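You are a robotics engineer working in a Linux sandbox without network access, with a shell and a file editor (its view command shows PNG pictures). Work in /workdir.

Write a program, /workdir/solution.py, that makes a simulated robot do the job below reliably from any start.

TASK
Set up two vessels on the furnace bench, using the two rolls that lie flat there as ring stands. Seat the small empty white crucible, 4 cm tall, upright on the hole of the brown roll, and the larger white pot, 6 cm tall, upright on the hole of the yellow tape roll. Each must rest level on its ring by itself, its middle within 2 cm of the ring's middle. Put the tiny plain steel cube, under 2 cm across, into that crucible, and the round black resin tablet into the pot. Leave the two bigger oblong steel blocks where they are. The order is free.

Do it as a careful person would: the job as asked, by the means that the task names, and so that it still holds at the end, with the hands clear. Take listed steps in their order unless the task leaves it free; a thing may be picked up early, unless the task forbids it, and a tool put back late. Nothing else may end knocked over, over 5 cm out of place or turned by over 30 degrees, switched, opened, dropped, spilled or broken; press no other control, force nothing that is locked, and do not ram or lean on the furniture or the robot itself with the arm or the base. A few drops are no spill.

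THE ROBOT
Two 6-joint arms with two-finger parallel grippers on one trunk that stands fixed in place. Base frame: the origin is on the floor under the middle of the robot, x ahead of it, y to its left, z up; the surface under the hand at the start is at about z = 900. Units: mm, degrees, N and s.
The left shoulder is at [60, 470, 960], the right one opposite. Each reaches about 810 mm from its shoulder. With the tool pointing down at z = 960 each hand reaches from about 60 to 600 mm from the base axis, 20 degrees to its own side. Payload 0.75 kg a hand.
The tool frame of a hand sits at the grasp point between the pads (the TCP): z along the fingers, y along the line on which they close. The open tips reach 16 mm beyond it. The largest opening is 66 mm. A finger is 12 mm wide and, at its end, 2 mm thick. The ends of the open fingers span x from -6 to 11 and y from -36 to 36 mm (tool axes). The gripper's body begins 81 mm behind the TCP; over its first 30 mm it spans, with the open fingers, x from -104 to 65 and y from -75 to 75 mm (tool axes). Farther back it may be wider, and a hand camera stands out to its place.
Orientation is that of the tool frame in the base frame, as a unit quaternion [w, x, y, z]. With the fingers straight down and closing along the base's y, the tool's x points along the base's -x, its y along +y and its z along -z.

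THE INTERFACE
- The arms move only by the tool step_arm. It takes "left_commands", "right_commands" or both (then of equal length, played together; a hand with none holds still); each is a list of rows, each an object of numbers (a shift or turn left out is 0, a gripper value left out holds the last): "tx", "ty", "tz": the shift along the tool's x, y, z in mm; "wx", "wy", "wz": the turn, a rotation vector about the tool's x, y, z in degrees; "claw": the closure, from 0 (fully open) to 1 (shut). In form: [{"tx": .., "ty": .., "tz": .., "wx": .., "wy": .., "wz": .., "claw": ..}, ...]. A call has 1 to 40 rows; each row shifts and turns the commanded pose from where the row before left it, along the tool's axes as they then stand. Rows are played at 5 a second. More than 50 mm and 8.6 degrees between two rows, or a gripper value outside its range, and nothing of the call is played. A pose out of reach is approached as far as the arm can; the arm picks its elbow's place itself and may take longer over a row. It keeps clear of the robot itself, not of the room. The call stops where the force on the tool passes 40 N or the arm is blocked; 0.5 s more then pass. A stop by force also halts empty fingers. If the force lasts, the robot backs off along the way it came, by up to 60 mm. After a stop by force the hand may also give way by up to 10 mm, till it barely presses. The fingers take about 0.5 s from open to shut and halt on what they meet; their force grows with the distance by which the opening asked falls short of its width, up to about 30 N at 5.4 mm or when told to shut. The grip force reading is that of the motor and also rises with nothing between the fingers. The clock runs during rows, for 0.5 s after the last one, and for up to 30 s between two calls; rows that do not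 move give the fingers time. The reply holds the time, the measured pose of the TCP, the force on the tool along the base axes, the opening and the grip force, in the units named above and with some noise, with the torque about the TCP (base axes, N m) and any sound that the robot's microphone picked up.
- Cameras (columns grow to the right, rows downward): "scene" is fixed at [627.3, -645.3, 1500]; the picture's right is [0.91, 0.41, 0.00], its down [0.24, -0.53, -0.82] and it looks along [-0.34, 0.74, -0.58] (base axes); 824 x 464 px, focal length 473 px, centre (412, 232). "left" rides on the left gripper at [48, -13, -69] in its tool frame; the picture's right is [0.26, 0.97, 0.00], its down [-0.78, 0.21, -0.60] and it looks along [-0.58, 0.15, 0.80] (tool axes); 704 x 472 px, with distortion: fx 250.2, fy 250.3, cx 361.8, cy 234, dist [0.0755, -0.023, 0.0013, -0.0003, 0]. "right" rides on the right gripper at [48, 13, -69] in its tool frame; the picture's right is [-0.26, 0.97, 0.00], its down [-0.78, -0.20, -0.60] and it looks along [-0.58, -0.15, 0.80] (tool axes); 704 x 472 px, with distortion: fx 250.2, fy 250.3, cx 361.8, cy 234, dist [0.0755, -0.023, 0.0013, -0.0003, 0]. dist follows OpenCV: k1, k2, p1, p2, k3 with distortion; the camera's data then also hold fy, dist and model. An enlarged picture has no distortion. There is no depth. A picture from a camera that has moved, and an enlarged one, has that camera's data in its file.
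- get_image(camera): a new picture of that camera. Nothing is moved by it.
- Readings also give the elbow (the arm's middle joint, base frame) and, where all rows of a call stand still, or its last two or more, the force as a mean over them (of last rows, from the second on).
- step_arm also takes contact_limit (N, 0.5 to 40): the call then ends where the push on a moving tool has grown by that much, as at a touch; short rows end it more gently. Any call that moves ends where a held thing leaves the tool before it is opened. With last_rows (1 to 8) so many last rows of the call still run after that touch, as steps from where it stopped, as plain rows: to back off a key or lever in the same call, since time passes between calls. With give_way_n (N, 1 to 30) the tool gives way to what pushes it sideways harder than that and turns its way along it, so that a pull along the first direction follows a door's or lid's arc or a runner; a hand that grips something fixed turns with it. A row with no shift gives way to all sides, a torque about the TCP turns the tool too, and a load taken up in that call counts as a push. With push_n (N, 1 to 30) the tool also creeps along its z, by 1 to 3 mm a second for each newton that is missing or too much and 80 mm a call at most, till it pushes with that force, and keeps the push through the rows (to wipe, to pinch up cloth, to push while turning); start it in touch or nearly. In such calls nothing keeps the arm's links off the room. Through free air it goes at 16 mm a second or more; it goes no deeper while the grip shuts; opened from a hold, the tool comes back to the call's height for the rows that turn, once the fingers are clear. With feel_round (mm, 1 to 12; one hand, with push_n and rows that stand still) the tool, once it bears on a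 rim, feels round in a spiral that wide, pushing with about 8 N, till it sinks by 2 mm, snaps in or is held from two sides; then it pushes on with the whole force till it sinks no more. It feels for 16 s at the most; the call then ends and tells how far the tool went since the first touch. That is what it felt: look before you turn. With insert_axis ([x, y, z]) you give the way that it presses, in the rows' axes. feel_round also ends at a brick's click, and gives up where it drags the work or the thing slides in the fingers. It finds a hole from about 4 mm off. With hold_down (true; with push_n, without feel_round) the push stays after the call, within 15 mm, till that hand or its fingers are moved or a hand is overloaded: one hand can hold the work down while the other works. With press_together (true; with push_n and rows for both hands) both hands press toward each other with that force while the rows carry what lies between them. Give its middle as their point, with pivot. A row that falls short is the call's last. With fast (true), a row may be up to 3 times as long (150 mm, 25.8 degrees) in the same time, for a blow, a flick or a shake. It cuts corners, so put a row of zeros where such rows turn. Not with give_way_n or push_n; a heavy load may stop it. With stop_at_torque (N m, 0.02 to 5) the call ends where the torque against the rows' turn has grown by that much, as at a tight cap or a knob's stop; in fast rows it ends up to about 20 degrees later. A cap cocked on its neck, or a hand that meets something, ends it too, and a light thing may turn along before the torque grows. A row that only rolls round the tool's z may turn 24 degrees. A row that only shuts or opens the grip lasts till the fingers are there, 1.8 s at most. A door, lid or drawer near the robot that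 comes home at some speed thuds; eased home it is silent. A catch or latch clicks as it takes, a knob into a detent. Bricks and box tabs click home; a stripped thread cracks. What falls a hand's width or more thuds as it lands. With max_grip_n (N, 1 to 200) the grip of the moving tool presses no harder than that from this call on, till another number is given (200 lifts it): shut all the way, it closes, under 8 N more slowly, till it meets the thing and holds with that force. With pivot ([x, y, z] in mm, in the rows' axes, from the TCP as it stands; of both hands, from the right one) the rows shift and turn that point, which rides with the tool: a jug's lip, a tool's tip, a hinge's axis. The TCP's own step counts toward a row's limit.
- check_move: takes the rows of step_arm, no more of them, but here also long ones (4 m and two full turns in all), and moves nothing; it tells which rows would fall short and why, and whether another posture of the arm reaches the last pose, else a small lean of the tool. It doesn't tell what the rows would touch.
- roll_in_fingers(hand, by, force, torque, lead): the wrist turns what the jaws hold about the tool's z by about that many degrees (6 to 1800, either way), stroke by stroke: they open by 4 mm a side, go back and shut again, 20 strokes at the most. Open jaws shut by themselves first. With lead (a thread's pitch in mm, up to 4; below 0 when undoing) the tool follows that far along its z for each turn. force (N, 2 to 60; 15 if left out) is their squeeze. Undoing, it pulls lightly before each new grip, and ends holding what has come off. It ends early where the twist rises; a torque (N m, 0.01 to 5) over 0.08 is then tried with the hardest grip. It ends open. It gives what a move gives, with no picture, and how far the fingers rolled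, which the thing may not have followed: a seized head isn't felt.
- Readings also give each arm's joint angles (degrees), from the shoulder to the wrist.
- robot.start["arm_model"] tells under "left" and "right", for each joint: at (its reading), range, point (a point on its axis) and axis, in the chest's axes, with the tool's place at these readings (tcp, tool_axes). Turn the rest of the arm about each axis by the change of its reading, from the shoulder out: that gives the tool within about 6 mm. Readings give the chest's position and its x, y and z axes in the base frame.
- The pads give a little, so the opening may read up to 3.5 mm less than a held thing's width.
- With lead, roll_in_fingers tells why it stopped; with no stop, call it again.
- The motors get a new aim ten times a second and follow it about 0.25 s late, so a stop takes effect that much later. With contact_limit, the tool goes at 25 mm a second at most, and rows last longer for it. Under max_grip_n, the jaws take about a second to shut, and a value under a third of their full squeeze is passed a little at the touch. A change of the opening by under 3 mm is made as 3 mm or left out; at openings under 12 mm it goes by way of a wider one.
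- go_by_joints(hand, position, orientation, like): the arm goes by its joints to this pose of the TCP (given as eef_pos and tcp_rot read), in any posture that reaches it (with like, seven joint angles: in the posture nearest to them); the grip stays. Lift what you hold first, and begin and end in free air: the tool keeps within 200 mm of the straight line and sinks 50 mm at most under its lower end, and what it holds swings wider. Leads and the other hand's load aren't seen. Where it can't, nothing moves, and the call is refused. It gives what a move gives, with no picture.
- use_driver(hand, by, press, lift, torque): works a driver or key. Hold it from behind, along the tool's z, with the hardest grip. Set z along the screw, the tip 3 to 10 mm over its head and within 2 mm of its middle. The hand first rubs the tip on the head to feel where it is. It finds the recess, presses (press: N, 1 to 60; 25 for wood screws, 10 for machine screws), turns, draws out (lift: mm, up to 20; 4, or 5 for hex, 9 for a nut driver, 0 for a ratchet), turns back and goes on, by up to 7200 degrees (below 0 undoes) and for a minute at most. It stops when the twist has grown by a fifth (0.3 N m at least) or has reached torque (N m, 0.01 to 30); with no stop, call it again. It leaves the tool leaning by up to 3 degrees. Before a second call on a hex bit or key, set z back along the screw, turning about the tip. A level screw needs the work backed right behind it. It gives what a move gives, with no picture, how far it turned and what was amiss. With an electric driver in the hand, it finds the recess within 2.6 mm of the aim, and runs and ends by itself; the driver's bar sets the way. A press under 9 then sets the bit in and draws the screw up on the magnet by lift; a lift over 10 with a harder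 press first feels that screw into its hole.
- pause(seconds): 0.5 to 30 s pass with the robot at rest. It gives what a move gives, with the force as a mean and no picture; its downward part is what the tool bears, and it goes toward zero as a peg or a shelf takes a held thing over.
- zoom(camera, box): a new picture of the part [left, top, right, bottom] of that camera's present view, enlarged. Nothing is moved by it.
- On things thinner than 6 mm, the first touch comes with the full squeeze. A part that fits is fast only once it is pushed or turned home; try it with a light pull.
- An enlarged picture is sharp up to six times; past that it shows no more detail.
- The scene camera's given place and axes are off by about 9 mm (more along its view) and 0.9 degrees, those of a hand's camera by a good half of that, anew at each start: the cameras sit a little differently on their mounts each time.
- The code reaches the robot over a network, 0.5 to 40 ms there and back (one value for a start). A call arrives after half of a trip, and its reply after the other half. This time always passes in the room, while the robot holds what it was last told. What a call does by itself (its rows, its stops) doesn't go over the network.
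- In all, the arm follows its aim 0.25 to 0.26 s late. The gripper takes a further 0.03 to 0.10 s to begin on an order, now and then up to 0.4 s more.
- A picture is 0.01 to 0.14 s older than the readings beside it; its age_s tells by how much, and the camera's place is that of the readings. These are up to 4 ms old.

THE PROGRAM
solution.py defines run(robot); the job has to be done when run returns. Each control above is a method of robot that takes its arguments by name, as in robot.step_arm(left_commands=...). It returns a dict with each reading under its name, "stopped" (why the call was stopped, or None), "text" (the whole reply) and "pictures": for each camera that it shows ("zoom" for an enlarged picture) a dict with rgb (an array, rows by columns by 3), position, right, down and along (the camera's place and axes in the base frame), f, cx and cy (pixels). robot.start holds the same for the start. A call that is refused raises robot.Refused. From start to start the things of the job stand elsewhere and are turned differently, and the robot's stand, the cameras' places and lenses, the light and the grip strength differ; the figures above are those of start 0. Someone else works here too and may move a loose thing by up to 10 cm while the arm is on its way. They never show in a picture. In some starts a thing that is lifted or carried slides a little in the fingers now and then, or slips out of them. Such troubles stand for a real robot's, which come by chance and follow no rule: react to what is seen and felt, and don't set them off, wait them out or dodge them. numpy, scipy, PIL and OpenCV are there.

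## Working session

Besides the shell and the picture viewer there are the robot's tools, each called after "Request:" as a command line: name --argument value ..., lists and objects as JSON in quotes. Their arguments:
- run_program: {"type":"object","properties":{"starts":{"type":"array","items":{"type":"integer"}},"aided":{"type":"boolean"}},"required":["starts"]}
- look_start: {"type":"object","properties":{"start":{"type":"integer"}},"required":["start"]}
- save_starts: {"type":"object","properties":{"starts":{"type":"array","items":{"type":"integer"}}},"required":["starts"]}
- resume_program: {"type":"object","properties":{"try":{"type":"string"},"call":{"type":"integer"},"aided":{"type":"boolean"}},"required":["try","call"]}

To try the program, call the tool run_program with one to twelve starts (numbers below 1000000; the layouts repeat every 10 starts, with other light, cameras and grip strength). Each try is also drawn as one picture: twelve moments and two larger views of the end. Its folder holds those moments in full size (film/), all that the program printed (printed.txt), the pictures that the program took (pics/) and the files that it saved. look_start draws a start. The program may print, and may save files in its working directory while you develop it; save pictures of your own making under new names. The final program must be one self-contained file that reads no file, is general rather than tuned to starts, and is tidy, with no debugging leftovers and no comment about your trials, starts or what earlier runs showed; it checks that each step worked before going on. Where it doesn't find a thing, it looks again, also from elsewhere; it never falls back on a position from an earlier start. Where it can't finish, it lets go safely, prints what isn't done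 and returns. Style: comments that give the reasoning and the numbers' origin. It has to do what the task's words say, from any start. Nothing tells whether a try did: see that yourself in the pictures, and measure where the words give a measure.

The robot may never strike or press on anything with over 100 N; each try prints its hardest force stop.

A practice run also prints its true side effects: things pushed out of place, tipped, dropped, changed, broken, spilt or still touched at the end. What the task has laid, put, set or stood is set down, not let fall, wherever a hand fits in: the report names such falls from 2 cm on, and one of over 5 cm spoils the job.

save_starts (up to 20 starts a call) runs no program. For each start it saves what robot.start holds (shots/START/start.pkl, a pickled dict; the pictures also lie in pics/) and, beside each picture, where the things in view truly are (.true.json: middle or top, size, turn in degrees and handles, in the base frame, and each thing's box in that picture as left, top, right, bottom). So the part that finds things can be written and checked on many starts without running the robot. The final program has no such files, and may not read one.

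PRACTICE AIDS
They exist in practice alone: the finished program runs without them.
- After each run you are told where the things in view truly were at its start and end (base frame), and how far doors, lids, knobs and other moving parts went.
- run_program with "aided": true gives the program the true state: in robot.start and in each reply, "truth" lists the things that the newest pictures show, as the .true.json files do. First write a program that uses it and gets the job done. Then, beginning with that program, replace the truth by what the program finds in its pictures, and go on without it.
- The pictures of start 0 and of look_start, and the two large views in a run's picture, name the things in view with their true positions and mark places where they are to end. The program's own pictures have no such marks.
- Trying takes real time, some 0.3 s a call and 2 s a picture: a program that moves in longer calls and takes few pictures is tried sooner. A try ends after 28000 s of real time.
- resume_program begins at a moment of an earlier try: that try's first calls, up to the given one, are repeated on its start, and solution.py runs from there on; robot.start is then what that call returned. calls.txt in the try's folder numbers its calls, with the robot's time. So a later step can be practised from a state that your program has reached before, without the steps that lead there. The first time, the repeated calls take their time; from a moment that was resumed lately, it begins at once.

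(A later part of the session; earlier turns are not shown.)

```bash
cd /workdir; ls runs/002_start1 runs/002_start1/pics; cut -c1-400 runs/002_start1/printed.txt | head -80
```

```text
runs/002_start1:
calls.txt
film
film.png
log.pkl
pics
printed.txt
solution.py

runs/002_start1/pics:
000_left.json
000_left.png
000_right.json
000_right.png
000_scene.json
000_scene.png
001_zoom.json
001_zoom.png
002_zoom.json
002_zoom.png
003_zoom.json
003_zoom.png
004_zoom.json
004_zoom.png
005_zoom.json
005_zoom.png
045_right.json
045_right.png
046_zoom.json
046_zoom.png
/workdir/runs/002_start1 ['.link', 'solution.py', 'printed.txt', 'pics'] True 3.13.15 (main, Aug  5 2026, 12:25:43) [GCC 15.3.0]
['Refused', 'start']
5.80 times; it has an f, cx and cy of its own
dict_keys(['stopped', 'text', '5.80 times; it has an f, cx and cy of its own', 'truth', 'pictures']) {'position': array([ 525.3, -756.1, 1564.1]), 'right': array([0.8809, 0.4734, 0.    ]), 'down': array([ 0.299 , -0.5564, -0.7753]), 'along': array([-0.367 ,  0.6829, -0.6316]), 'f': 2525.0, 'cx': -168.0, 'cy': -829.4, 'age_s': 0.086, 'rgb': (464, 824, 3)}
time_s: 0.9
left_eef_pos: [300.1, 470.0, 1176.0]
left_tcp_rot: [-0.004, 0.001, 1.0, -0.001]
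left_wrist_force: [0.3, -0.7, -0.2]
left_mean force: [-0.1, -0.48, -0.39]
left_wrist_torque: [0.09, -0.04, 0.05]
left_opening: 65.9
left_gripper_force: 0.2
left_joint angles: [-0.1, -18.0, 0.0, 86.1, 0.1, 112.4, -0.2]
left_elbow: [24.2, 469.9, 1264.1]
right_eef_pos: [274.0, -316.5, 1181.0]
right_tcp_rot: [-0.003, -0.001, 1.0, -0.003]
right_wrist_force: [1.8, 0.0, 1.4]
right_mean force: [0.81, -0.11, 1.09]
right_wrist_torque: [-0.06, 0.26, 0.05]
right_opening: 65.9
right_gripper_force: 0.0
right_joint angles: [35.7, -13.5, 0.0, 80.9, 0.0, 113.1, 35.5]
right_elbow: [50.2, -477.1, 1265.8]
right joints allow a turn about the tool's z of: [140.0, -210.0]
chest position: [-0.1, 0.1, 959.8]
chest axes: [[1.0, 0.0, 0.0], [0.0, 1.0, 0.0], [0.0, 0.0, 1.0]]
0.9 [274.0, -316.5, 1181.0] [-0.003, -0.001, 1.0, -0.003] [1.8, 0.0, 1.4] 65.9 [35.7, -13.5, 0.0, 80.9, 0.0, 113.1, 35.5] None []
1.6 [274.0, -316.5, 1181.0] [-0.003, -0.001, 1.0, -0.003] [0.5, -0.3, 1.0] 65.9 [35.7, -13.5, 0.0, 80.9, 0.0, 113.1, 35.5] None []
2.3 [274.0, -316.4, 1181.0] [-0.002, -0.001, 1.0, -0.003] [1.4, 0.5, 1.7] 65.9 [35.7, -13.5, 0.0, 80.9, 0.0, 113.1, 35.5] None []
3.0 [274.0, -316.4, 1181.0] [-0.002, -0.001, 1.0, -0.003] [0.4, 0.4, 0.8] 65.9 [35.7, -13.5, 0.0, 80.9, 0.0, 113.1, 35.5] None []
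4.4 [370.7, -317.0, 1084.9] [0.003, -0.001, 1.0, 0.0] [2.0, 2.2, 6.8] 65.9 [26.3, -2.5, 0.0, 88.3, -0.1, 94.0, 26.1] None []
5.1 [370.6, -317.1, 1084.1] [0.002, -0.001, 1.0, 0.0] [0.8, 1.1, 5.1] 65.9 [26.3, -2.4, 0.0, 88.3, -0.1, 94.0, 26.1] None []
5.9 [370.6, -317.1, 1083.9] [0.001, -0.001, 1.0, 0.0] [0.2, -0.2, 5.2] 65.9 [26.3, -2.4, 0.0, 88.3, -0.1, 94.0, 26.1] None []
6.6 [370.5, -317.2, 1083.7] [0.001, -0.001, 1.0, -0.001] [0.4, 1.7, 5.2] 65.9 [26.3, -2.4, 0.0, 88.4, -0.1, 94.0, 26.1] None []
tx 1
7.3 [370.5, -317.0, 1082.9] [0.0, -0.001, 1.0, -0.001] [3.1, 1.7, 5.9] 65.9 [26.3, -2.4, 0.0, 88.5, -0.1, 94.0, 26.1] None []
8.0 [369.7, -317.2, 1081.9] [-0.002, -0.001, 1.0, -0.002] [5.9, 1.5, 7.6] 65.9 [26.3, -2.4, 0.0, 88.7, -0.1, 94.0, 26.1] None []
8.7 [368.9, -318.0, 1080.3] [-0.004, -0.001, 1.0, -0.003] [6.5, 3.1, 7.1] 65.9 [26.3, -2.4, 0.0, 89.0, -0.1, 94.0, 26.1] None []
9.4 [368.0, -317.4, 1078.9] [-0.006, -0.001, 1.0, -0.004] [9.7, 3.6, 6.1] 65.9 [26.4, -2.4, 0.0, 89.3, -0.1, 94.0, 26.3] None []
tx -1
10.2 [367.9, -317.4, 1078.8] [-0.006, -0.001, 1.0, -0.004] [0.0, -0.9, 0.4] 65.9 [26.4, -2.4, 0.0, 89.3, -0.1, 94.0, 26.3] None []
10.9 [367.9, -317.4, 1078.8] [-0.006, -0.001, 1.0, -0.004] [-9.6, -4.6, -6.5] 65.9 [26.4, -2.4, 0.0, 89.3, -0.1, 94.0, 26.2] None []
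11.6 [368.3, -317.2, 1079.6] [-0.005, -0.001, 1.0, -0.003] [-12.3, -5.1, -8.5] 65.9 [26.4, -2.4, 0.0, 89.1, -0.1, 94.0, 26.2] None []
12.3 [370.1, -317.1, 1080.2] [-0.003, -0.001, 1.0, -0.003] [-13.6, -5.0, -8.4] 65.9 [26.3, -2.1, 0.0, 88.7, -0.1, 94.0, 26.1] None []
ty 1
13.0 [372.2, -316.2, 1080.4] [-0.003, -0.001, 1.0, -0.003] [-13.5, -5.8, -10.1] 65.9 [26.3, -1.8, 0.0, 88.3, -0.1, 94.0, 26.1] None []
13.7 [372.6, -314.9, 1080.6] [-0.003, -0.001, 1.0, -0.003] [-13.0, -7.4, -9.5] 65.9 [26.4, -1.6, 0.0, 88.0, -0.1, 94.1, 26.3] None []
14.5 [371.9, -313.2, 1081.1] [-0.003, -0.001, 1.0, -0.003] [-13.2, -7.9, -10.1] 65.9 [26.7, -1.6, 0.0, 87.9, -0.1, 94.2, 26.6] None []
15.2 [371.7, -311.1, 1080.6] [-0.003, -0.001, 1.0, -0.003] [-12.4, -6.9, -9.0] 65.9 [27.1, -1.4, 0.0, 87.8, -0.1, 94.2, 26.9] None []
ty -1
15.9 [371.7, -311.0, 1080.7] [-0.003, -0.001, 1.0, -0.003] [-12.4, -6.6, -9.4] 65.9 [27.1, -1.4, 0.0, 87.7, -0.1, 94.2, 26.9] None []
16.6 [372.1, -311.9, 1080.8] [-0.003, 0.0, 1.0, -0.003] [-5.1, -2.3, -2.5] 65.9 [26.9, -1.4, 0.0, 87.7, -0.1, 94.2, 26.8] None []
17.3 [373.3, -313.6, 1080.8] [-0.003, -0.001, 1.0, -0.003] [-0.8, 0.2, 2.4] 65.9 [26.6, -1.4, 0.0, 87.7, -0.1, 94.2, 26.5] None []
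18.0 [373.6, -315.1, 1080.6] [-0.003, -0.001, 1.0, -0.003] [1.5, 1.8, 2.7] 65.9 [26.4, -1.4, 0.0, 87.7, -0.1, 94.2, 26.2] None []
tz 1
18.8 [374.2, -315.9, 1079.0] [-0.003, -0.001, 1.0, -0.003] [6.0, 4.2, 7.3] 65.9 [26.2, -1.3, 0.0, 88.0, -0.1, 93.9, 26.0] None []
19.5 [374.3, -316.2, 1076.7] [-0.004, -0.001, 1.0, -0.003] [6.5, 5.9, 7.3] 65.9 [26.1, -1.3, 0.0, 88.4, -0.1, 93.5, 26.0] None []
20.2 [374.2, -316.1, 1075.2] [-0.004, -0.001, 1.0, -0.003] [7.1, 4.3, 7.2] 65.9 [26.1, -1.3, 0.0, 88.7, -0.1, 93.3, 26.0] None []
20.9 [374.3, -316.2, 1072.4] [-0.005, -0.001, 1.0, -0.003] [7.6, 3.3, 7.1] 65.9 [26.1, -1.3, 0.0, 89.2, -0.1, 92.8, 26.0] None []
tz -1
21.6 [374.2, -316.2, 1072.3] [-0.005, -0.001, 1.0, -0.003] [1.5, 0.6, 1.2] 65.9 [26.1, -1.3, 0.0, 89.2, -0.1, 92.8, 26.0] None []
22.4 [373.0, -317.0, 1072.7] [-0.008, -0.001, 1.0, -0.005] [-7.6, -2.4, -8.4] 65.9 [26.1, -1.4, 0.0, 89.2, -0.1, 93.2, 26.0] None []
23.1 [372.6, -317.3, 1074.1] [-0.009, -0.001, 1.0, -0.005] [-7.1, -3.4, -10.1] 65.9 [26.1, -1.4, 0.0, 89.0, -0.1, 93.6, 26.0] None []
23.8 [372.8, -317.0, 1076.4] [-0.008, -0.001, 1.0, -0.005] [-8.2, -4.3, -9.4] 65.9 [26.1, -1.4, 0.0, 88.5, -0.1, 94.0, 26.0] None []
right hand would fall short: row 1 (row 1: the arm is stretched; short by 226.0 mm and 0.0 degrees; no clear posture reaches the last pose from here)
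time_s: 25.3
left_eef_pos: [300.0, 470.0, 1176.0]
left_tcp_rot: [-0.004, 0.001, 1.0, -0.001]
left_wrist_force: [0.0, -0.9, -0.2]
left_mean force: [0.01, -0.11, -0.01]
left_wrist_torque: [0.06, 0.02, 0.01]
left_opening: 65.9
left_gripper_force: 0.0
left_joint angles: [-0.1, -18.0, 0.0, 86.1, 0.2, 112.4, -0.2]
left_elbow: [24.2, 469.9, 1264.1]
right_eef_pos: [373.0, -316.9, 1076.8]
right_tcp_rot: [-0.008, -0.001, 1.0, -0.005]
right_wrist_force: [-7.0, -2.6, -7.5]
right_mean force: [-7.23, -3.59, -8.44]
right_wrist_torque: [0.13, -0.27, 0.0]
```

```bash
cd /workdir; cat > dev/mont.py <<'EOF'
import sys
from PIL import Image, ImageDraw
def mont(files,out,cols=2,scale=1.0,label=True):
    ims=[f if isinstance(f,Image.Image) else Image.open(f).convert('RGB') for f in files]
    ims=[im.resize((int(im.width*scale),int(im.height*scale)),Image.LANCZOS) if scale!=1 else im for im in ims]
    w=max(i.width for i in ims);h=max(i.height for i in ims)
    M=Image.new('RGB',(w*cols,h*((len(ims)+cols-1)//cols)))
    for i,im in enumerate(ims):
        M.paste(im,((i%cols)*w,(i//cols)*h))
        if label and isinstance(files[i],str): ImageDraw.Draw(M).text(((i%cols)*w+3,(i//cols)*h+3),files[i].split('/')[-1],fill=(255,0,255))
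    M.save(out)
if __name__=='__main__':
    mont(sys.argv[4:],sys.argv[1],int(sys.argv[2]),float(sys.argv[3]))
EOF
python3 dev/mont.py v/m.png 2 0.8 runs/002_start1/pics/00[1-5]_zoom.png runs/002_start1/pics/046_zoom.png; cat runs/002_start1/calls.txt | head -12
```

```text
1 0.0 s zoom
2 0.1 s zoom
3 0.1 s zoom
4 0.1 s zoom
5 0.1 s zoom
6 0.9 s step_arm
7 1.6 s step_arm
8 2.3 s step_arm
9 3.0 s step_arm
10 4.4 s step_arm
11 5.1 s step_arm
12 5.9 s step_arm
```

View /workdir/v/m.png

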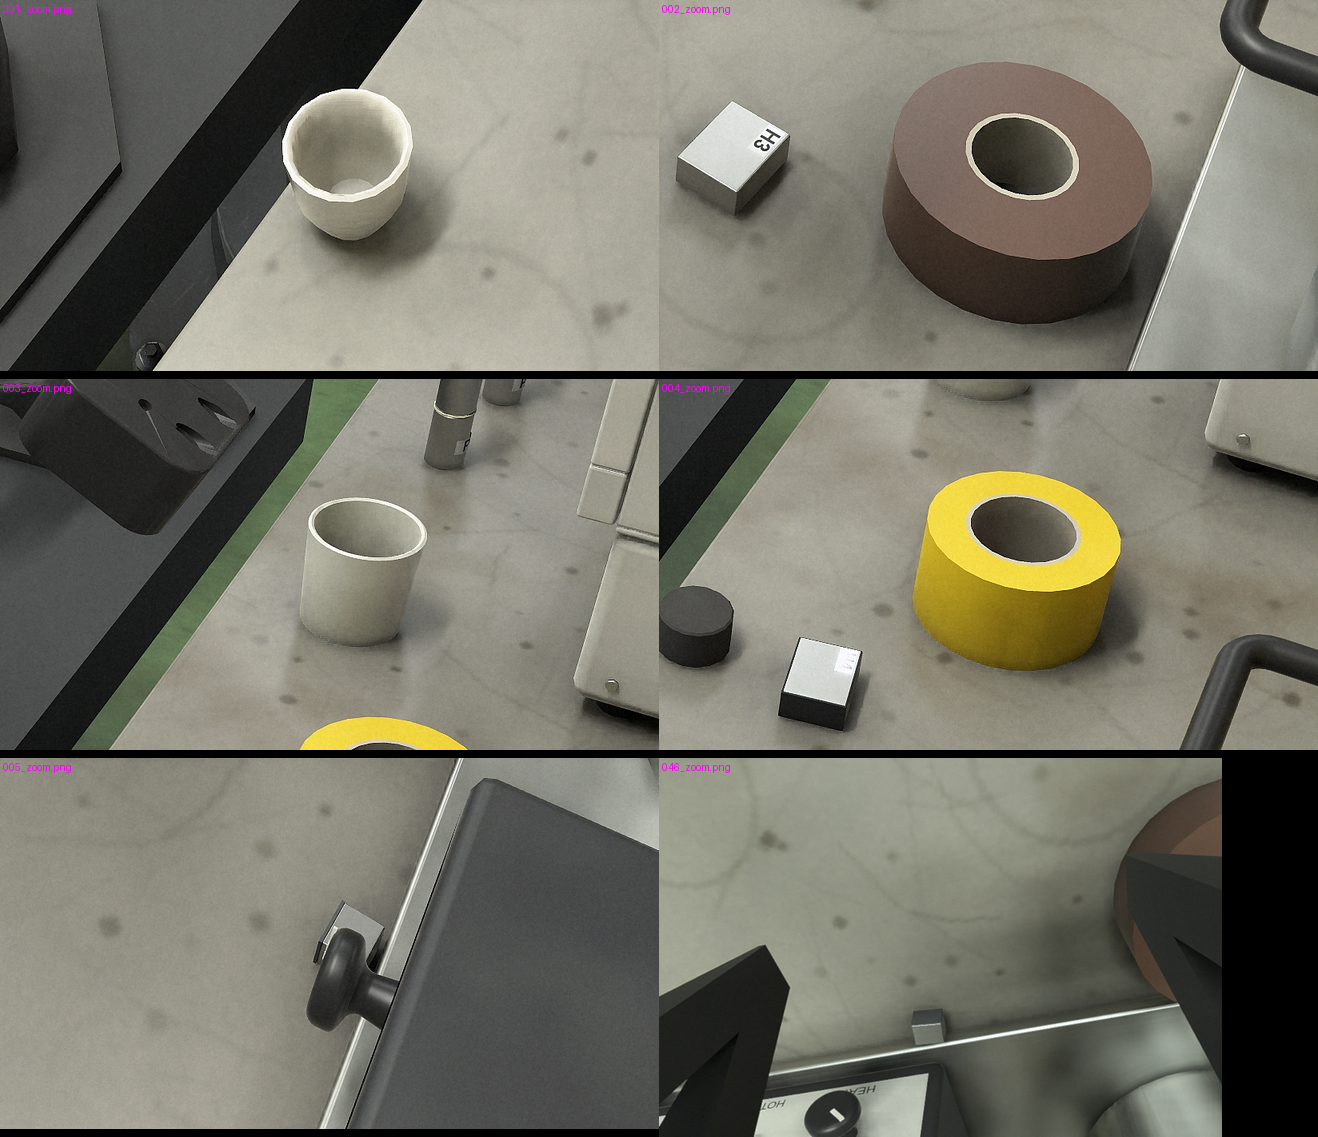

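```bash
cd /workdir; cat > dev/base.py <<'EOF'
import numpy as np, pickle, json, cv2
from scipy.spatial.transform import Rotation as Ro
np.set_printoptions(precision=2,suppress=True,linewidth=200)
def rot(q): return Ro.from_quat([q[1],q[2],q[3],q[0]]).as_matrix()
def rv(v): return Ro.from_rotvec(np.radians(v)).as_matrix()
def vr(R): return np.degrees(Ro.from_matrix(R).as_rotvec())
DOWN=np.diag([-1.,1,-1])
def ori(az,tilt,roll=0): return rv([0,0,az])@rv([0,-tilt,0])@DOWN@rv([0,0,roll])
class Bot:
    def __init__(s,robot):
        s.r=robot; s.log=[('start',{},robot.start)]; s.last=dict(robot.start)
        s.cmd={h:(np.array(robot.start[h+'_eef_pos']),rot(robot.start[h+'_tcp_rot'])) for h in('left','right')}
    def call(s,name,**kw):
        r=getattr(s.r,name)(**kw); s.last.update(r); s.log.append((name,kw,dict(s.last,cmd=dict(s.cmd),pictures=r.get('pictures',{})))); return r
    def go(s,h,p,R,claw=None,step=30,**kw):
        p0,R0=s.cmd[h]; p=np.array(p,float); w=vr(R0.T@R)
        n=max(1,int(np.ceil(max(np.linalg.norm(p-p0)/step,np.linalg.norm(w)/7))))
        rows=[]
        for i in range(n):
            Ri=R0@rv(w*i/n); t=Ri.T@(p-p0)/n
            rows.append(dict(zip(['tx','ty','tz','wx','wy','wz'],map(float,list(t)+list(w/n)))))
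        if claw is not None: rows[0]['claw']=claw
        rows+=[{}]
        s.cmd[h]=(p,R)
        r=s.call('step_arm',**{h+'_commands':rows},**kw)
        print(h,'cmd',p,'err',np.array(r[h+'_eef_pos'])-p,vr(rot(r[h+'_tcp_rot'])@R.T),'F',r[h+'_wrist_force'],'op',r[h+'_opening'],r[h+'_joint angles'],r['stopped'])
        return r
    def save(s): pickle.dump(s.log,open('log.pkl','wb'))
EOF
cat > solution.py <<'EOF'
import sys; sys.path.insert(0,'/workdir/dev')
from base import *
def run(robot):
    b=Bot(robot)
    try:
        b.go('right',[290,-150,1100],ori(0,0))
        b.go('left',[280,60,1120],ori(-75,50))
        for roll in (90,0,-90):
            b.go('right',[290,-170,1100],ori(0,0,roll))
            b.call('get_image',camera='left'); b.call('zoom',camera='left',box=[210,120,510,330])
        b.go('right',[290,-170,1100],ori(90,0),claw=0.6)
        b.call('get_image',camera='left'); b.call('zoom',camera='left',box=[210,120,510,330])
        for c in (1,0.75,0.5,0.25,0):
            b.go('right',[290,-170,1100],ori(0,0),claw=c); b.call('pause',seconds=0.5); b.call('get_image',camera='right')
        b.go('left',[250,250,1150],ori(-40,10))
        for p,o in [([300,-150,1030],(0,0)),([330,-250,1000],(40,0)),([330,-250,1000],(80,0)),([330,-250,1000],(40,30)),([400,-100,1020],(45,30)),([400,-100,1020],(45,60)),([450,-20,1030],(45,55)),([380,-50,1030],(45,10)),([380,-50,1030],(-30,0)),([300,-350,1030],(60,0)),([300,-350,1030],(0,0)),([300,-150,1030],(0,0))]:
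            b.go('right',p,ori(*o)); b.call('get_image',camera='right')
    finally: b.save()
EOF
```

```text
(no output)
```

Request:
run_program --starts '[4,3]' --aided true

```text
start 4: the program ran to its end; ended at 59 s after 54 calls; force stops 0; side effects: none; picture: runs/003_start4/film.png
truly, at the start (base frame, mm): crucible middle [367.0, -331.0, 920.0], turned 77.0 degrees; emery cloth roll middle [490.0, -144.0, 920.0], turned 77.0 degrees; dosing pot middle [411.0, 138.0, 930.0], turned -137.0 degrees; tape roll middle [500.0, -2.0, 925.0], turned -101.0 degrees; steel section middle [537.0, -311.0, 907.0], turned 143.0 degrees; resin tablet middle [364.0, -131.0, 911.0], turned -86.0 degrees; glued stud pair middle [380.0, 450.0, 938.0], turned 90.0 degrees; curing oven door middle [489.0, 333.0, 1207.0], turned to 0.0 degrees (shut 0.0, open 110.0); steel test block middle [390.0, -226.0, 908.0], turned -100.0 degrees; glued stud pair middle [370.0, 350.0, 938.0], turned 90.0 degrees; curing oven power switch middle [485.0, 519.0, 962.0], turned to 0.0 degrees (shut 0.0, open 90.0); curing oven heat dial middle [485.0, 401.0, 962.0], turned to -0.0 degrees (shut 0.0, open 180.0); steel test block middle [390.0, -76.0, 908.0], turned -80.0 degrees; quench furnace drop gate middle [688.0, -270.0, 1083.0], slid to 0.0 (shut 0.0, open 122.0); quench furnace heat switch middle [555.0, -472.0, 966.0], turned to 0.0 degrees (shut 0.0, open 90.0); quench pot middle [685.0, -270.0, 968.0], turned 90.0 degrees
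truly, at the end (base frame, mm): crucible middle [367.0, -331.0, 920.0], turned 77.0 degrees; emery cloth roll middle [490.0, -144.0, 920.0], turned 77.0 degrees; dosing pot middle [411.0, 138.0, 930.0], turned -137.0 degrees; tape roll middle [500.0, -2.0, 925.0], turned -101.0 degrees; steel section middle [537.0, -311.0, 907.0], turned 143.0 degrees; resin tablet middle [364.0, -131.0, 911.0], turned -86.0 degrees; steel test block middle [390.0, -226.0, 908.0], turned -100.0 degrees; steel test block middle [390.0, -76.0, 908.0], turned -80.0 degrees; curing oven door middle [489.0, 333.0, 1207.0], turned to 0.0 degrees (shut 0.0, open 110.0); glued stud pair middle [370.0, 350.0, 938.0], turned 90.0 degrees; glued stud pair middle [380.0, 450.0, 938.0], turned 90.0 degrees; quench furnace drop gate middle [688.0, -270.0, 1083.0], slid to 0.0 (shut 0.0, open 122.0); quench pot middle [685.0, -270.0, 968.0], turned 90.0 degrees; quench furnace heat switch middle [555.0, -472.0, 966.0], turned to 0.0 degrees (shut 0.0, open 90.0)
truly, parts that move: curing oven door turns from 0 (shut) to 110 (open) degrees: 0 at the start, 0 to 0 on the way, 0 at the end; curing oven power switch turns from 0 (shut) to 90 (open) degrees: 0 at the start, 0 to 0 on the way, 0 at the end; curing oven heat dial turns from 0 (shut) to 180 (open) degrees: -0 at the start, -0 to -0 on the way, -0 at the end; quench furnace drop gate slides from 0 (shut) to 122 (open) mm: 0 at the start, 0 to 0 on the way, 0 at the end; quench furnace heat switch turns from 0 (shut) to 90 (open) degrees: 0 at the start, 0 to 0 on the way, 0 at the end; quench furnace lid turns from 0 (shut) to 100 (open) degrees: -0 at the start, -0 to -0 on the way, -0 at the end
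, 77.2, 0.1, 98.7, 52.4] None
right cmd [ 290. -170. 1100.] err [ 1.4  1.8 -6.7] [-0.8   0.57  0.11] F [3.2, 5.0, 0.7] op 16.1 [52.5, 5.2, 0.0, 77.2, 0.1, 98.6, 52.4] None
right cmd [ 290. -170. 1100.] err [ 1.3  1.7 -6.3] [-0.69  0.57  0.11] F [3.5, 3.5, -0.5] op 33.0 [52.5, 5.2, 0.0, 77.2, 0.1, 98.6, 52.4] None
right cmd [ 290. -170. 1100.] err [ 2.1  1.8 -6.2] [-0.69  0.34  0.11] F [6.0, 7.1, 6.8] op 49.1 [52.5, 5.1, 0.0, 77.2, -0.1, 98.5, 52.4] None
right cmd [ 290. -170. 1100.] err [ 1.3  1.2 -6.2] [-0.92  0.46  0.11] F [-3.9, -5.8, -4.7] op 66.0 [52.5, 5.1, 0.0, 77.2, -0.1, 98.7, 52.4] None
left cmd [ 250.  250. 1150.] err [-0.5 -4.  -8.7] [ 1.42  0.8  -0.56] F [1.3, -3.0, -7.1] op 66.0 [51.2, -16.1, 0.0, 91.8, -2.2, 96.1, 10.2] None
right cmd [ 300. -150. 1030.] err [-0.4  1.1  6.6] [ 0.57 -0.34  0.11] F [2.4, 1.6, 6.5] op 66.0 [53.2, 7.6, 0.0, 84.9, 0.2, 86.8, 53.1] None
right cmd [ 330. -250. 1000.] err [-1.3  1.9 -6.5] [-0.46  0.93 -0.12] F [12.1, 11.1, 2.4] op 66.0 [39.5, 0.0, 0.0, 102.8, 0.2, 78.2, -0.5] None
right cmd [ 330. -250. 1000.] err [-0.9  0.6 -6.4] [-0.56  1.02 -0.14] F [1.4, 2.3, -5.8] op 66.0 [39.2, 0.0, 0.0, 102.8, 0.2, 78.3, -40.8] None
right cmd [ 330. -250. 1000.] err [ 1.2  0.  -2.8] [-0.36  0.76  0.07] F [12.0, 7.4, 2.9] op 66.0 [38.6, -17.5, 0.0, 125.4, 1.2, 43.0, -2.2] None
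right cmd [ 400. -100. 1020.] err [-1.2 -2.3 -0.2] [ 0.29  0.   -0.11] F [-10.6, -12.5, -4.3] op 66.0 [47.9, 8.8, 0.0, 91.7, -1.8, 49.4, 3.8] None
right cmd [ 400. -100. 1020.] err [ 1.5  1.5 -9.7] [-0.9   1.06 -0.04] F [8.4, 12.1, -1.7] op 66.0 [48.6, 2.2, 0.0, 116.4, -45.6, 4.2, 47.4] None
right cmd [ 450.  -20. 1030.] err [-1.2 -3.4 -0.4] [ 0.02  0.1  -0.03] F [-8.9, -14.3, -3.0] op 66.0 [50.5, 16.4, 0.0, 90.3, -13.8, 19.0, 16.3] None
right cmd [ 380.  -50. 1030.] err [ 0.  -2.1  2.1] [ 0.25 -0.07 -0.15] F [-14.2, -18.8, -8.7] op 66.0 [53.1, 27.8, 0.0, 56.3, -1.4, 85.8, 8.2] None
right cmd [ 380.  -50. 1030.] err [-1.6  0.2  1.7] [-0.14 -0.08  0.45] F [-17.7, -23.7, -12.0] op 66.0 [52.8, 40.0, 0.0, 34.5, 0.0, 105.6, 82.4] None
right cmd [ 300. -350. 1030.] err [-1.   2.6 -3.7] [ 0.21  0.78 -0.1 ] F [11.4, 6.7, 5.2] op 66.0 [26.8, -16.2, 0.0, 113.6, 0.5, 83.2, -33.2] None
right cmd [ 300. -350. 1030.] err [-0.6  0.4 -3.2] [0.46 0.8  0.34] F [7.8, 3.2, 1.1] op 66.0 [26.2, -16.4, 0.0, 113.7, 0.7, 83.3, 25.7] None
right cmd [ 300. -150. 1030.] err [ 1.  -1.6 -0.9] [0.34 0.23 0.11] F [-8.4, -13.0, -6.7] op 66.0 [52.7, 7.8, 0.0, 86.1, 0.4, 86.0, 52.5] None

start 3: the program ran to its end; ended at 57 s after 54 calls; force stops 0; side effects: none; picture: runs/003_start3/film.png
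truly, at the start (base frame, mm): crucible middle [429.0, -288.0, 920.0], turned 62.0 degrees; emery cloth roll middle [621.0, -3.0, 920.0], turned -109.0 degrees; dosing pot middle [424.0, 269.0, 930.0], turned 17.0 degrees; tape roll middle [484.0, 40.0, 925.0], turned 0.0 degrees; steel section middle [541.0, -267.0, 907.0], turned -10.0 degrees; resin tablet middle [415.0, -129.0, 911.0], turned -94.0 degrees; steel test block middle [390.0, -188.0, 908.0], turned -100.0 degrees; steel test block middle [390.0, -38.0, 908.0], turned -80.0 degrees; curing oven door middle [489.0, 333.0, 1207.0], turned to 0.0 degrees (shut 0.0, open 110.0); glued stud pair middle [370.0, 350.0, 938.0], turned 90.0 degrees; glued stud pair middle [380.0, 450.0, 938.0], turned 90.0 degrees
truly, at the end (base frame, mm): crucible middle [429.0, -288.0, 920.0], turned 62.0 degrees; emery cloth roll middle [621.0, -3.0, 920.0], turned -109.0 degrees; dosing pot middle [424.0, 269.0, 930.0], turned 17.0 degrees; tape roll middle [484.0, 40.0, 925.0], turned 0.0 degrees; steel section middle [541.0, -267.0, 907.0], turned -10.0 degrees; resin tablet middle [415.0, -129.0, 911.0], turned -94.0 degrees; steel test block middle [390.0, -188.0, 908.0], turned -100.0 degrees; steel test block middle [390.0, -38.0, 908.0], turned -80.0 degrees; curing oven door middle [489.0, 333.0, 1207.0], turned to 0.0 degrees (shut 0.0, open 110.0); glued stud pair middle [370.0, 350.0, 938.0], turned 90.0 degrees; glued stud pair middle [380.0, 450.0, 938.0], turned 90.0 degrees; quench furnace drop gate middle [688.0, -270.0, 1083.0], slid to 0.0 (shut 0.0, open 122.0); quench pot middle [685.0, -270.0, 968.0], turned 90.0 degrees; quench furnace heat switch middle [555.0, -472.0, 966.0], turned to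 0.0 degrees (shut 0.0, open 90.0)
truly, parts that move: curing oven door turns from 0 (shut) to 110 (open) degrees: 0 at the start, 0 to 0 on the way, 0 at the end; quench furnace drop gate slides from 0 (shut) to 122 (open) mm: 0 at the start, 0 to 0 on the way, 0 at the end; quench furnace heat switch turns from 0 (shut) to 90 (open) degrees: 0 at the start, 0 to 0 on the way, 0 at the end; quench furnace lid turns from 0 (shut) to 100 (open) degrees: -0 at the start, -0 to -0 on the way, -0 at the end; curing oven heat dial turns from 0 (shut) to 180 (open) degrees: 0 at the start, 0 to 0 on the way, 0 at the end; curing oven power switch turns from 0 (shut) to 90 (open) degrees: 0 at the start, 0 to 0 on the way, 0 at the end
0.0, 77.3, 0.3, 98.5, 52.2] None
right cmd [ 290. -170. 1100.] err [ 1.7  1.4 -5.5] [-0.34  0.46  0.  ] F [9.1, 11.2, 6.1] op 16.1 [52.4, 4.9, 0.0, 77.3, 0.2, 98.4, 52.3] None
right cmd [ 290. -170. 1100.] err [ 1.9  1.  -5.4] [-0.46  0.34  0.  ] F [4.3, 3.6, -1.0] op 33.0 [52.4, 4.9, 0.0, 77.3, 0.0, 98.4, 52.3] None
right cmd [ 290. -170. 1100.] err [ 1.7  1.  -5.1] [-0.34  0.34  0.  ] F [0.7, 0.2, -4.1] op 49.1 [52.3, 4.8, 0.0, 77.3, 0.2, 98.4, 52.3] None
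right cmd [ 290. -170. 1100.] err [ 2.1  0.6 -4.6] [-0.34  0.34  0.  ] F [5.3, 4.3, -0.4] op 66.0 [52.4, 4.8, 0.0, 77.3, 0.0, 98.4, 52.3] None
left cmd [ 250.  250. 1150.] err [-0.1 -0.2 -5.8] [ 0.17  0.53 -0.05] F [1.3, -1.6, -7.2] op 66.0 [50.3, -17.2, 0.0, 92.3, -1.5, 95.5, 9.9] None
right cmd [ 300. -150. 1030.] err [ 1.9 -0.4  9.1] [ 0.69 -0.57  0.  ] F [1.8, 1.0, 7.7] op 66.0 [52.9, 7.4, 0.0, 84.7, 0.0, 87.0, 52.8] None
right cmd [ 330. -250. 1000.] err [ 0.   3.7 -5.1] [-0.31  0.86 -0.38] F [12.7, 11.6, 2.9] op 66.0 [39.5, 0.3, 0.0, 102.3, 0.3, 78.4, -0.4] None
right cmd [ 330. -250. 1000.] err [ 0.4  1.8 -5.3] [-0.16  0.91 -0.23] F [6.4, 5.0, -1.1] op 66.0 [39.1, 0.0, 0.0, 102.6, 0.4, 78.2, -40.8] None
right cmd [ 330. -250. 1000.] err [ 0.7  0.  -2.9] [0.1  0.57 0.02] F [12.6, 7.4, 3.5] op 66.0 [38.4, -17.8, 0.0, 125.9, 1.8, 42.4, -2.5] None
right cmd [ 400. -100. 1020.] err [-0.9 -5.3  3.8] [ 0.4  -0.07  0.01] F [-10.7, -13.1, -5.8] op 66.0 [47.5, 8.2, 0.0, 91.8, -1.3, 49.7, 3.1] None
right cmd [ 400. -100. 1020.] err [ 1.9  1.3 -8.4] [-0.65  0.99  0.08] F [10.2, 12.8, -1.0] op 66.0 [48.5, 2.0, 0.0, 116.3, -43.9, 4.1, 45.8] None
right cmd [ 450.  -20. 1030.] err [-2.5 -4.6  3.5] [ 0.31  0.06 -0.01] F [-10.5, -14.7, -3.7] op 66.0 [50.4, 15.9, 0.0, 90.5, -12.9, 19.2, 15.5] None
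right cmd [ 380.  -50. 1030.] err [-0.4 -3.1  3. ] [ 0.43 -0.5  -0.12] F [-14.5, -20.4, -9.9] op 66.0 [53.2, 27.3, 0.0, 56.9, -1.7, 85.4, 8.2] None
right cmd [ 380.  -50. 1030.] err [-1.2 -0.1  3.2] [ 0.11 -0.03  0.34] F [-6.1, -7.9, -2.4] op 66.0 [52.8, 39.9, 0.0, 34.5, 0.1, 105.5, 82.4] None
right cmd [ 300. -350. 1030.] err [ 1.4  2.5 -2.3] [ 0.48  0.54 -0.16] F [12.0, 7.2, 3.7] op 66.0 [26.5, -16.1, 0.0, 113.2, 0.6, 83.2, -33.5] None
right cmd [ 300. -350. 1030.] err [ 0.6  0.4 -2.4] [0.57 0.57 0.46] F [12.1, 6.1, 4.0] op 66.0 [26.0, -16.4, 0.0, 113.6, 0.8, 83.2, 25.4] None
right cmd [ 300. -150. 1030.] err [ 0.1 -1.2  2.1] [ 0.46 -0.23  0.  ] F [-9.7, -14.1, -7.5] op 66.0 [52.9, 7.4, 0.0, 86.0, 0.2, 86.0, 52.8] None
```

```bash
cd /workdir; ls runs/003_start4/pics/*.png | xargs -n1 basename | tr '\n' ' '; python3 dev/mont.py v/m.png 2 1 $(ls runs/003_start4/pics/*_zoom.png)
```

```text
000_left.png 000_right.png 000_scene.png 005_left.png 006_zoom.png 008_left.png 009_zoom.png 012_left.png 013_zoom.png 015_left.png 016_zoom.png 020_right.png 023_right.png 026_right.png 030_right.png 033_right.png 037_right.png 039_right.png 042_right.png 044_right.png 046_right.png 049_right.png 051_right.png 053_right.png 056_right.png 058_right.png 061_right.png 063_right.png 
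```

View /workdir/v/m.png

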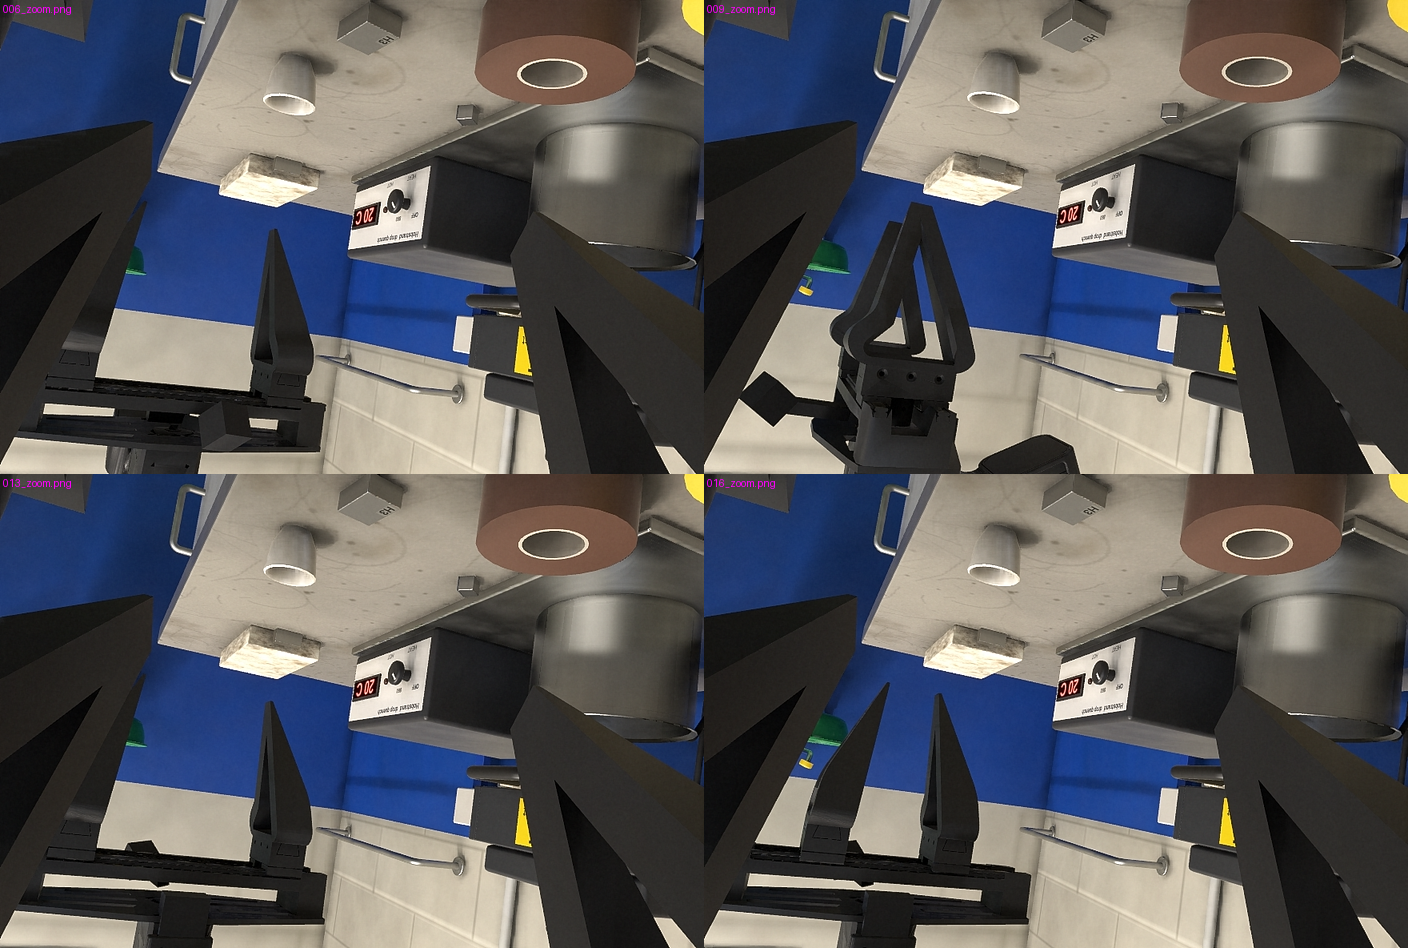

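```bash
cd /workdir; cat > dev/calib.py <<'EOF'
import sys; sys.path.insert(0,'/workdir/dev')
from base import *
from scipy.optimize import least_squares
def camR(c): 
    M=np.array([c['right'],c['down'],c['along']]).T; u,_,v=np.linalg.svd(M); return u@v
def proj(c,p,R,X):
    d=(X-p)@R; x=d[...,0]/d[...,2]; y=d[...,1]/d[...,2]
    if 'dist' in c:
        k1,k2,p1,p2,_=c['dist']; r2=x*x+y*y; g=1+k1*r2+k2*r2*r2
        x,y=x*g+2*p1*x*y+p2*(r2+2*x*x), y*g+p1*(r2+2*y*y)+2*p2*x*y
    return np.stack([c['cx']+c['f']*x,c['cy']+c.get('fy',c['f'])*y],-1)
A=np.linspace(0,2*np.pi,48,endpoint=False)
PROF={'crucible':[(12,0),(19,13),(22,27),(23,40)],'emery cloth roll':[(50,0),(50,40)],'dosing pot':[(28,0),(32,60)],'tape roll':[(45,0),(45,50)],'resin tablet':[(18,0),(18,22)],'glued stud pair':[(13,0),(13,77)]}
def pts(t):
    c=np.array(t['centre']); 
    if t['name'] in PROF:
        return np.concatenate([np.c_[c[0]+r*np.cos(A),c[1]+r*np.sin(A),np.full(48,t['foot_top_z'][0]+z)] for r,z in PROF[t['name']]])
    if t['name'] in('steel section','steel test block'):
        s=np.array(t['size'])/2; g=np.array([[i,j,k] for i in(-1,1) for j in(-1,1) for k in(-1,1)])*s
        return g@rv([0,0,t['yaw']]).T+c
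def boxpnp(c,things):
    p0=np.array(c['position']);R0=camR(c); H,W=c['rgb'].shape[:2]
    L=[(pts(t),np.array(t['box'],float)) for t in things if pts(t) is not None and 'box' in t]
    def res(x):
        R=rv(x[3:])@R0; out=[]
        for X,b in L:
            u=proj(c,p0+x[:3],R,X); e=np.r_[u.min(0),u.max(0)]-b
            e[[b[0]<=0,b[1]<=0,b[2]>=W-1,b[3]>=H-1]]=0
            out.append(e)
        return np.r_[np.concatenate(out),x[:3]/30,x[3:]/10]
    x=np.zeros(6)
    for s in(10,3,1): x=least_squares(res,x,loss='cauchy',f_scale=s).x
    e=res(x)[:-6]
    return x,p0+x[:3],rv(x[3:])@R0,(np.abs(e)<1.5).sum()-(e==0).sum(),len(e)
if __name__=='__main__':
    for s in range(20):
        d=pickle.load(open(f'shots/{s}/start.pkl','rb'))
        for h in('scene','left','right'):
            x,p,R,n,N=boxpnp(d['pictures'][h],json.load(open(f'shots/{s}/pics/000_{h}.true.json'))['things'])
            print(s if h=='scene' else '',h[0],np.round(x,1),n,N,end=' | ')
        print()
    for run in('003_start4','004_start3'):
        log=pickle.load(open(f'runs/{run}/log.pkl','rb'))
        for i,(n,kw,r) in enumerate(log):
            if n=='get_image' and kw['camera']=='right':
                c=r['pictures']['right']
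                if i==len(log)-1: print(r['truth'][0])
                x,p,R,n,N=boxpnp(c,r['truth'])
                Rt=rot(r['right_tcp_rot']); dR=R@camR(c).T
                tcp=p+dR@(r['right_eef_pos']-c['position'])-r['right_eef_pos']
                print(i,r['right_joint angles'],np.round(x,1),n,N,'tool',np.round(Rt.T@x[3:],1),'tcp',np.round(tcp,1))
EOF
python3 dev/calib.py
```

```text
0 s [ 2.2 -2.8 -0.8  0.1  0.1 -0.1] 34 36 |  l [ -1.8 -11.4  -0.7   0.1  -2.4  -0.4] 32 36 |  r [ 6.7  3.9 -8.  -1.6 -1.5 -0.1] 26 32 | 
1 s [ 7.4 -6.9 -4.7  0.4  0.5  0.9] 39 40 |  l [ 5.4  0.8  2.1 -4.5 -0.9  2.9] 10 16 |  r [10.5 -4.5 -6.7 -0.8  1.2  1.1] 23 28 | 
2 s [ 6.7 -8.3  0.7 -0.5  0.1 -0.3] 36 36 |  l [  -1.9 -110.8  116.9   11.7    4.9    4.7] 7 16 |  r [ 3.4  3.4  4.9 -0.2  0.6  1.9] 22 24 | 
3 s [-5.2  3.6  1.8  0.5  0.3 -0.9] 40 40 |  l [-0.4  2.6 -2.7  1.6 -1.1  0.8] 29 36 |  r [-7.7  5.5 -2.3 -0.7 -2.2  1.2] 26 32 | 
4 s [-0.8  3.4 -8.4  0.2 -0.1  0.1] 40 40 |  l [-0.2  1.   4.1  2.8  1.2  0.6] 11 12 |  r [-5.9  9.8  1.8 -0.8 -1.2 -0.9] 26 32 | 
5 s [ 4.9 -8.2  5.5 -0.4  0.3  0.4] 39 40 |  l [-10.2 -14.3  -1.2   0.8  -4.3  -1.5] 34 40 |  r [-7.3 -6.1 -1.   1.1  1.3  2.6] 29 32 | 
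6 s [ 1.3 -0.3  7.1  0.  -0.3  0.4] 40 40 |  l [ 2.5  1.1  0.2  0.2 -0.3  1.4] 19 24 |  r [-0.3 -1.5  1.5  0.3 -0.6 -0.6] 2 4 | 
7 s [ 6.8 -3.8 -1.8  0.4 -0.2 -0.6] 32 32 |  l [-9.7 -6.7 -2.9  1.2 -5.   0.8] 24 28 |  r [-10.3  36.1  -5.2  -2.6  -0.5   1.1] 15 28 | 
8 s [ -6.6 -16.5  21.1   0.8  -0.7  -0.6] 40 40 |  l [-1.9  8.6  7.6 -3.6  3.3 -1.5] 23 28 |  r [ 9.1 -2.1  2.1 -1.6  1.4  1.7] 15 16 | 
9 s [ 11.3 -17.2   8.2   0.2   0.5   0.4] 36 36 |  l [ 9.9 -8.1 10.  -1.   1.9  0.2] 10 12 |  r [ 1.6 -4.1  3.9  2.7  1.5  3.8] 23 28 | 
10 s [-0.2  5.2  4.2 -0.6 -0.6 -0.4] 35 36 |  l [-2.  -7.   7.1 -0.  -1.8 -0.5] 28 32 |  r [-5.6  1.2 -2.1 -1.8 -2.1 -0. ] 27 32 | 
11 s [-7.2 -0.3 -2.7 -0.1  0.4  0.5] 40 40 |  l [ 1.5 -0.3  4.5 -4.  -1.3  2.5] 11 16 |  r [-2.3 -1.6  3.4 -0.9  0.9  1.5] 25 28 | 
12 s [ 2.9 11.7  7.6 -0.1 -0.3 -1. ] 32 32 |  l [ 3.1 17.9 -0.3 -2.6  2.2 -3.2] 15 20 |  r [ 7.5 18.4 -6.5 -2.3  0.3  0.6] 20 24 | 
13 s [-5.4  2.5  2.2 -1.   0.4  0.1] 39 40 |  l [-3.7 -0.7  2.1  1.5 -1.1  0.5] 30 36 |  r [-10.2   6.1  -3.8  -0.9  -3.9   1.4] 24 28 | 
14 s [ 6.8  0.7  4.4  0.  -0.  -0.3] 32 32 |  l [ 5.2 -0.9  0.8  2.9  0.9  1.2] 10 12 |  r [-1.1 -1.2 -4.9 -1.2 -1.1 -1.5] 23 28 | 
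15 s [ 1.9 11.7 -0.   0.7  0.7 -0.2] 38 40 |  l [-1.5 -5.8 -2.   1.5 -3.6 -1.6] 34 40 |  r [-1.9 -7.2  5.   1.   0.9  3.4] 26 32 | 
16 s [-14.6   4.6  -0.6  -0.6  -0.3   0.5] 40 40 |  l [ 7.5 -0.3 -6.7  0.8 -0.2  2.4] 17 24 |  r [-1.  -1.6  1.9  0.6 -0.4 -0.1] 2 4 | 
17 s [-0.6 -3.1 11.8 -0.4 -0.   0.6] 32 32 |  l [-6.9 -7.6 -4.7  1.5 -4.6  1.2] 25 28 |  r [-11.5  33.3  -2.7  -2.6  -0.1   1.2] 14 24 | 
18 s [-0.9  5.5 14.4 -0.9  0.5 -0.3] 39 40 |  l [ 9.7 11.1  5.6 -3.4  4.4 -2. ] 20 24 |  r [ 18.4 -24.   35.8   2.6   5.3   3. ] 11 20 | 
19 s [-13.3   2.2   8.    0.6   0.1   0.6] 40 40 |  l [ 7.2  1.7  9.5 -0.2  2.  -0.1] 13 16 |  r [ 5.  -2.6  8.2  1.7  2.2  4.3] 22 28 | Traceback (most recent call last):
  File "/workdir/dev/calib.py", line 48, in <module>
    x,p,R,n,N=boxpnp(c,r['truth'])
              ~~~~~~^^^^^^^^^^^^^^
  File "/workdir/dev/calib.py", line 32, in boxpnp
    for s in(10,3,1): x=least_squares(res,x,loss='cauchy',f_scale=s).x
                        ~~~~~~~~~~~~~^^^^^^^^^^^^^^^^^^^^^^^^^^^^^^^
    return func(*args, **kwargs)
    vector_fun = VectorFunction(
        fun_wrapped,
    ...<6 lines>...
        workers=workers
    )
    self._update_fun()
    ~~~~~~~~~~~~~~~~^^
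    self.f = self.fun_wrapped(xp_copy(self.x))
             ~~~~~~~~~~~~~~~~^^^^^^^^^^^^^^^^^
    return np.atleast_1d(self.fun(x))
                         ~~~~~~~~^^^
    return self.f(x, *self.args, **self.kwargs)
           ~~~~~~^^^^^^^^^^^^^^^^^^^^^^^^^^^^^^
  File "/workdir/dev/calib.py", line 30, in res
    return np.r_[np.concatenate(out),x[:3]/30,x[3:]/10]
                 ~~~~~~~~~~~~~~^^^^^
ValueError: need at least one array to concatenate
```

```bash
cd /workdir; ls runs/003_start4/pics | head -12 | tr '\n' ' '; python3 -c "
import pickle
log=pickle.load(open('runs/003_start4/log.pkl','rb'))
print(log[-1][2]['truth'][:2]); print(log[-2][2]['truth'][:2]);print(log[0][2]['truth'][:2])"
```

```text
000_left.json 000_left.png 000_right.json 000_right.png 000_scene.json 000_scene.png 005_left.json 005_left.png 006_zoom.json 006_zoom.png 008_left.json 008_left.png [{'name': 'crucible', 'centre': [367.0, -331.0, 920.0], 'size': [46.0, 46.0, 40.0], 'yaw': 77.0, 'tilt': 0, 'foot_top_z': [900.0, 940.0]}, {'name': 'emery cloth roll', 'centre': [490.0, -144.0, 920.0], 'size': [100.0, 95.0, 40.0], 'yaw': 77.0, 'tilt': 0, 'foot_top_z': [900.0, 940.0]}]
[{'name': 'crucible', 'centre': [367.0, -331.0, 920.0], 'size': [46.0, 46.0, 40.0], 'yaw': 77.0, 'tilt': 0, 'foot_top_z': [900.0, 940.0]}, {'name': 'emery cloth roll', 'centre': [490.0, -144.0, 920.0], 'size': [100.0, 95.0, 40.0], 'yaw': 77.0, 'tilt': 0, 'foot_top_z': [900.0, 940.0]}]
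[{'name': 'crucible', 'centre': [367.0, -331.0, 920.0], 'size': [46.0, 46.0, 40.0], 'yaw': 77.0, 'tilt': 0, 'foot_top_z': [900.0, 940.0]}, {'name': 'emery cloth roll', 'centre': [490.0, -144.0, 920.0], 'size': [100.0, 95.0, 40.0], 'yaw': 77.0, 'tilt': 0, 'foot_top_z': [900.0, 940.0]}]
```

```bash
cd /workdir; python3 dev/mont.py v/m.png 3 0.75 runs/003_start4/pics/0{20,26,37,39,42,44,46,49,51,53,56,58}_right.png
```

```text
(no output)
```

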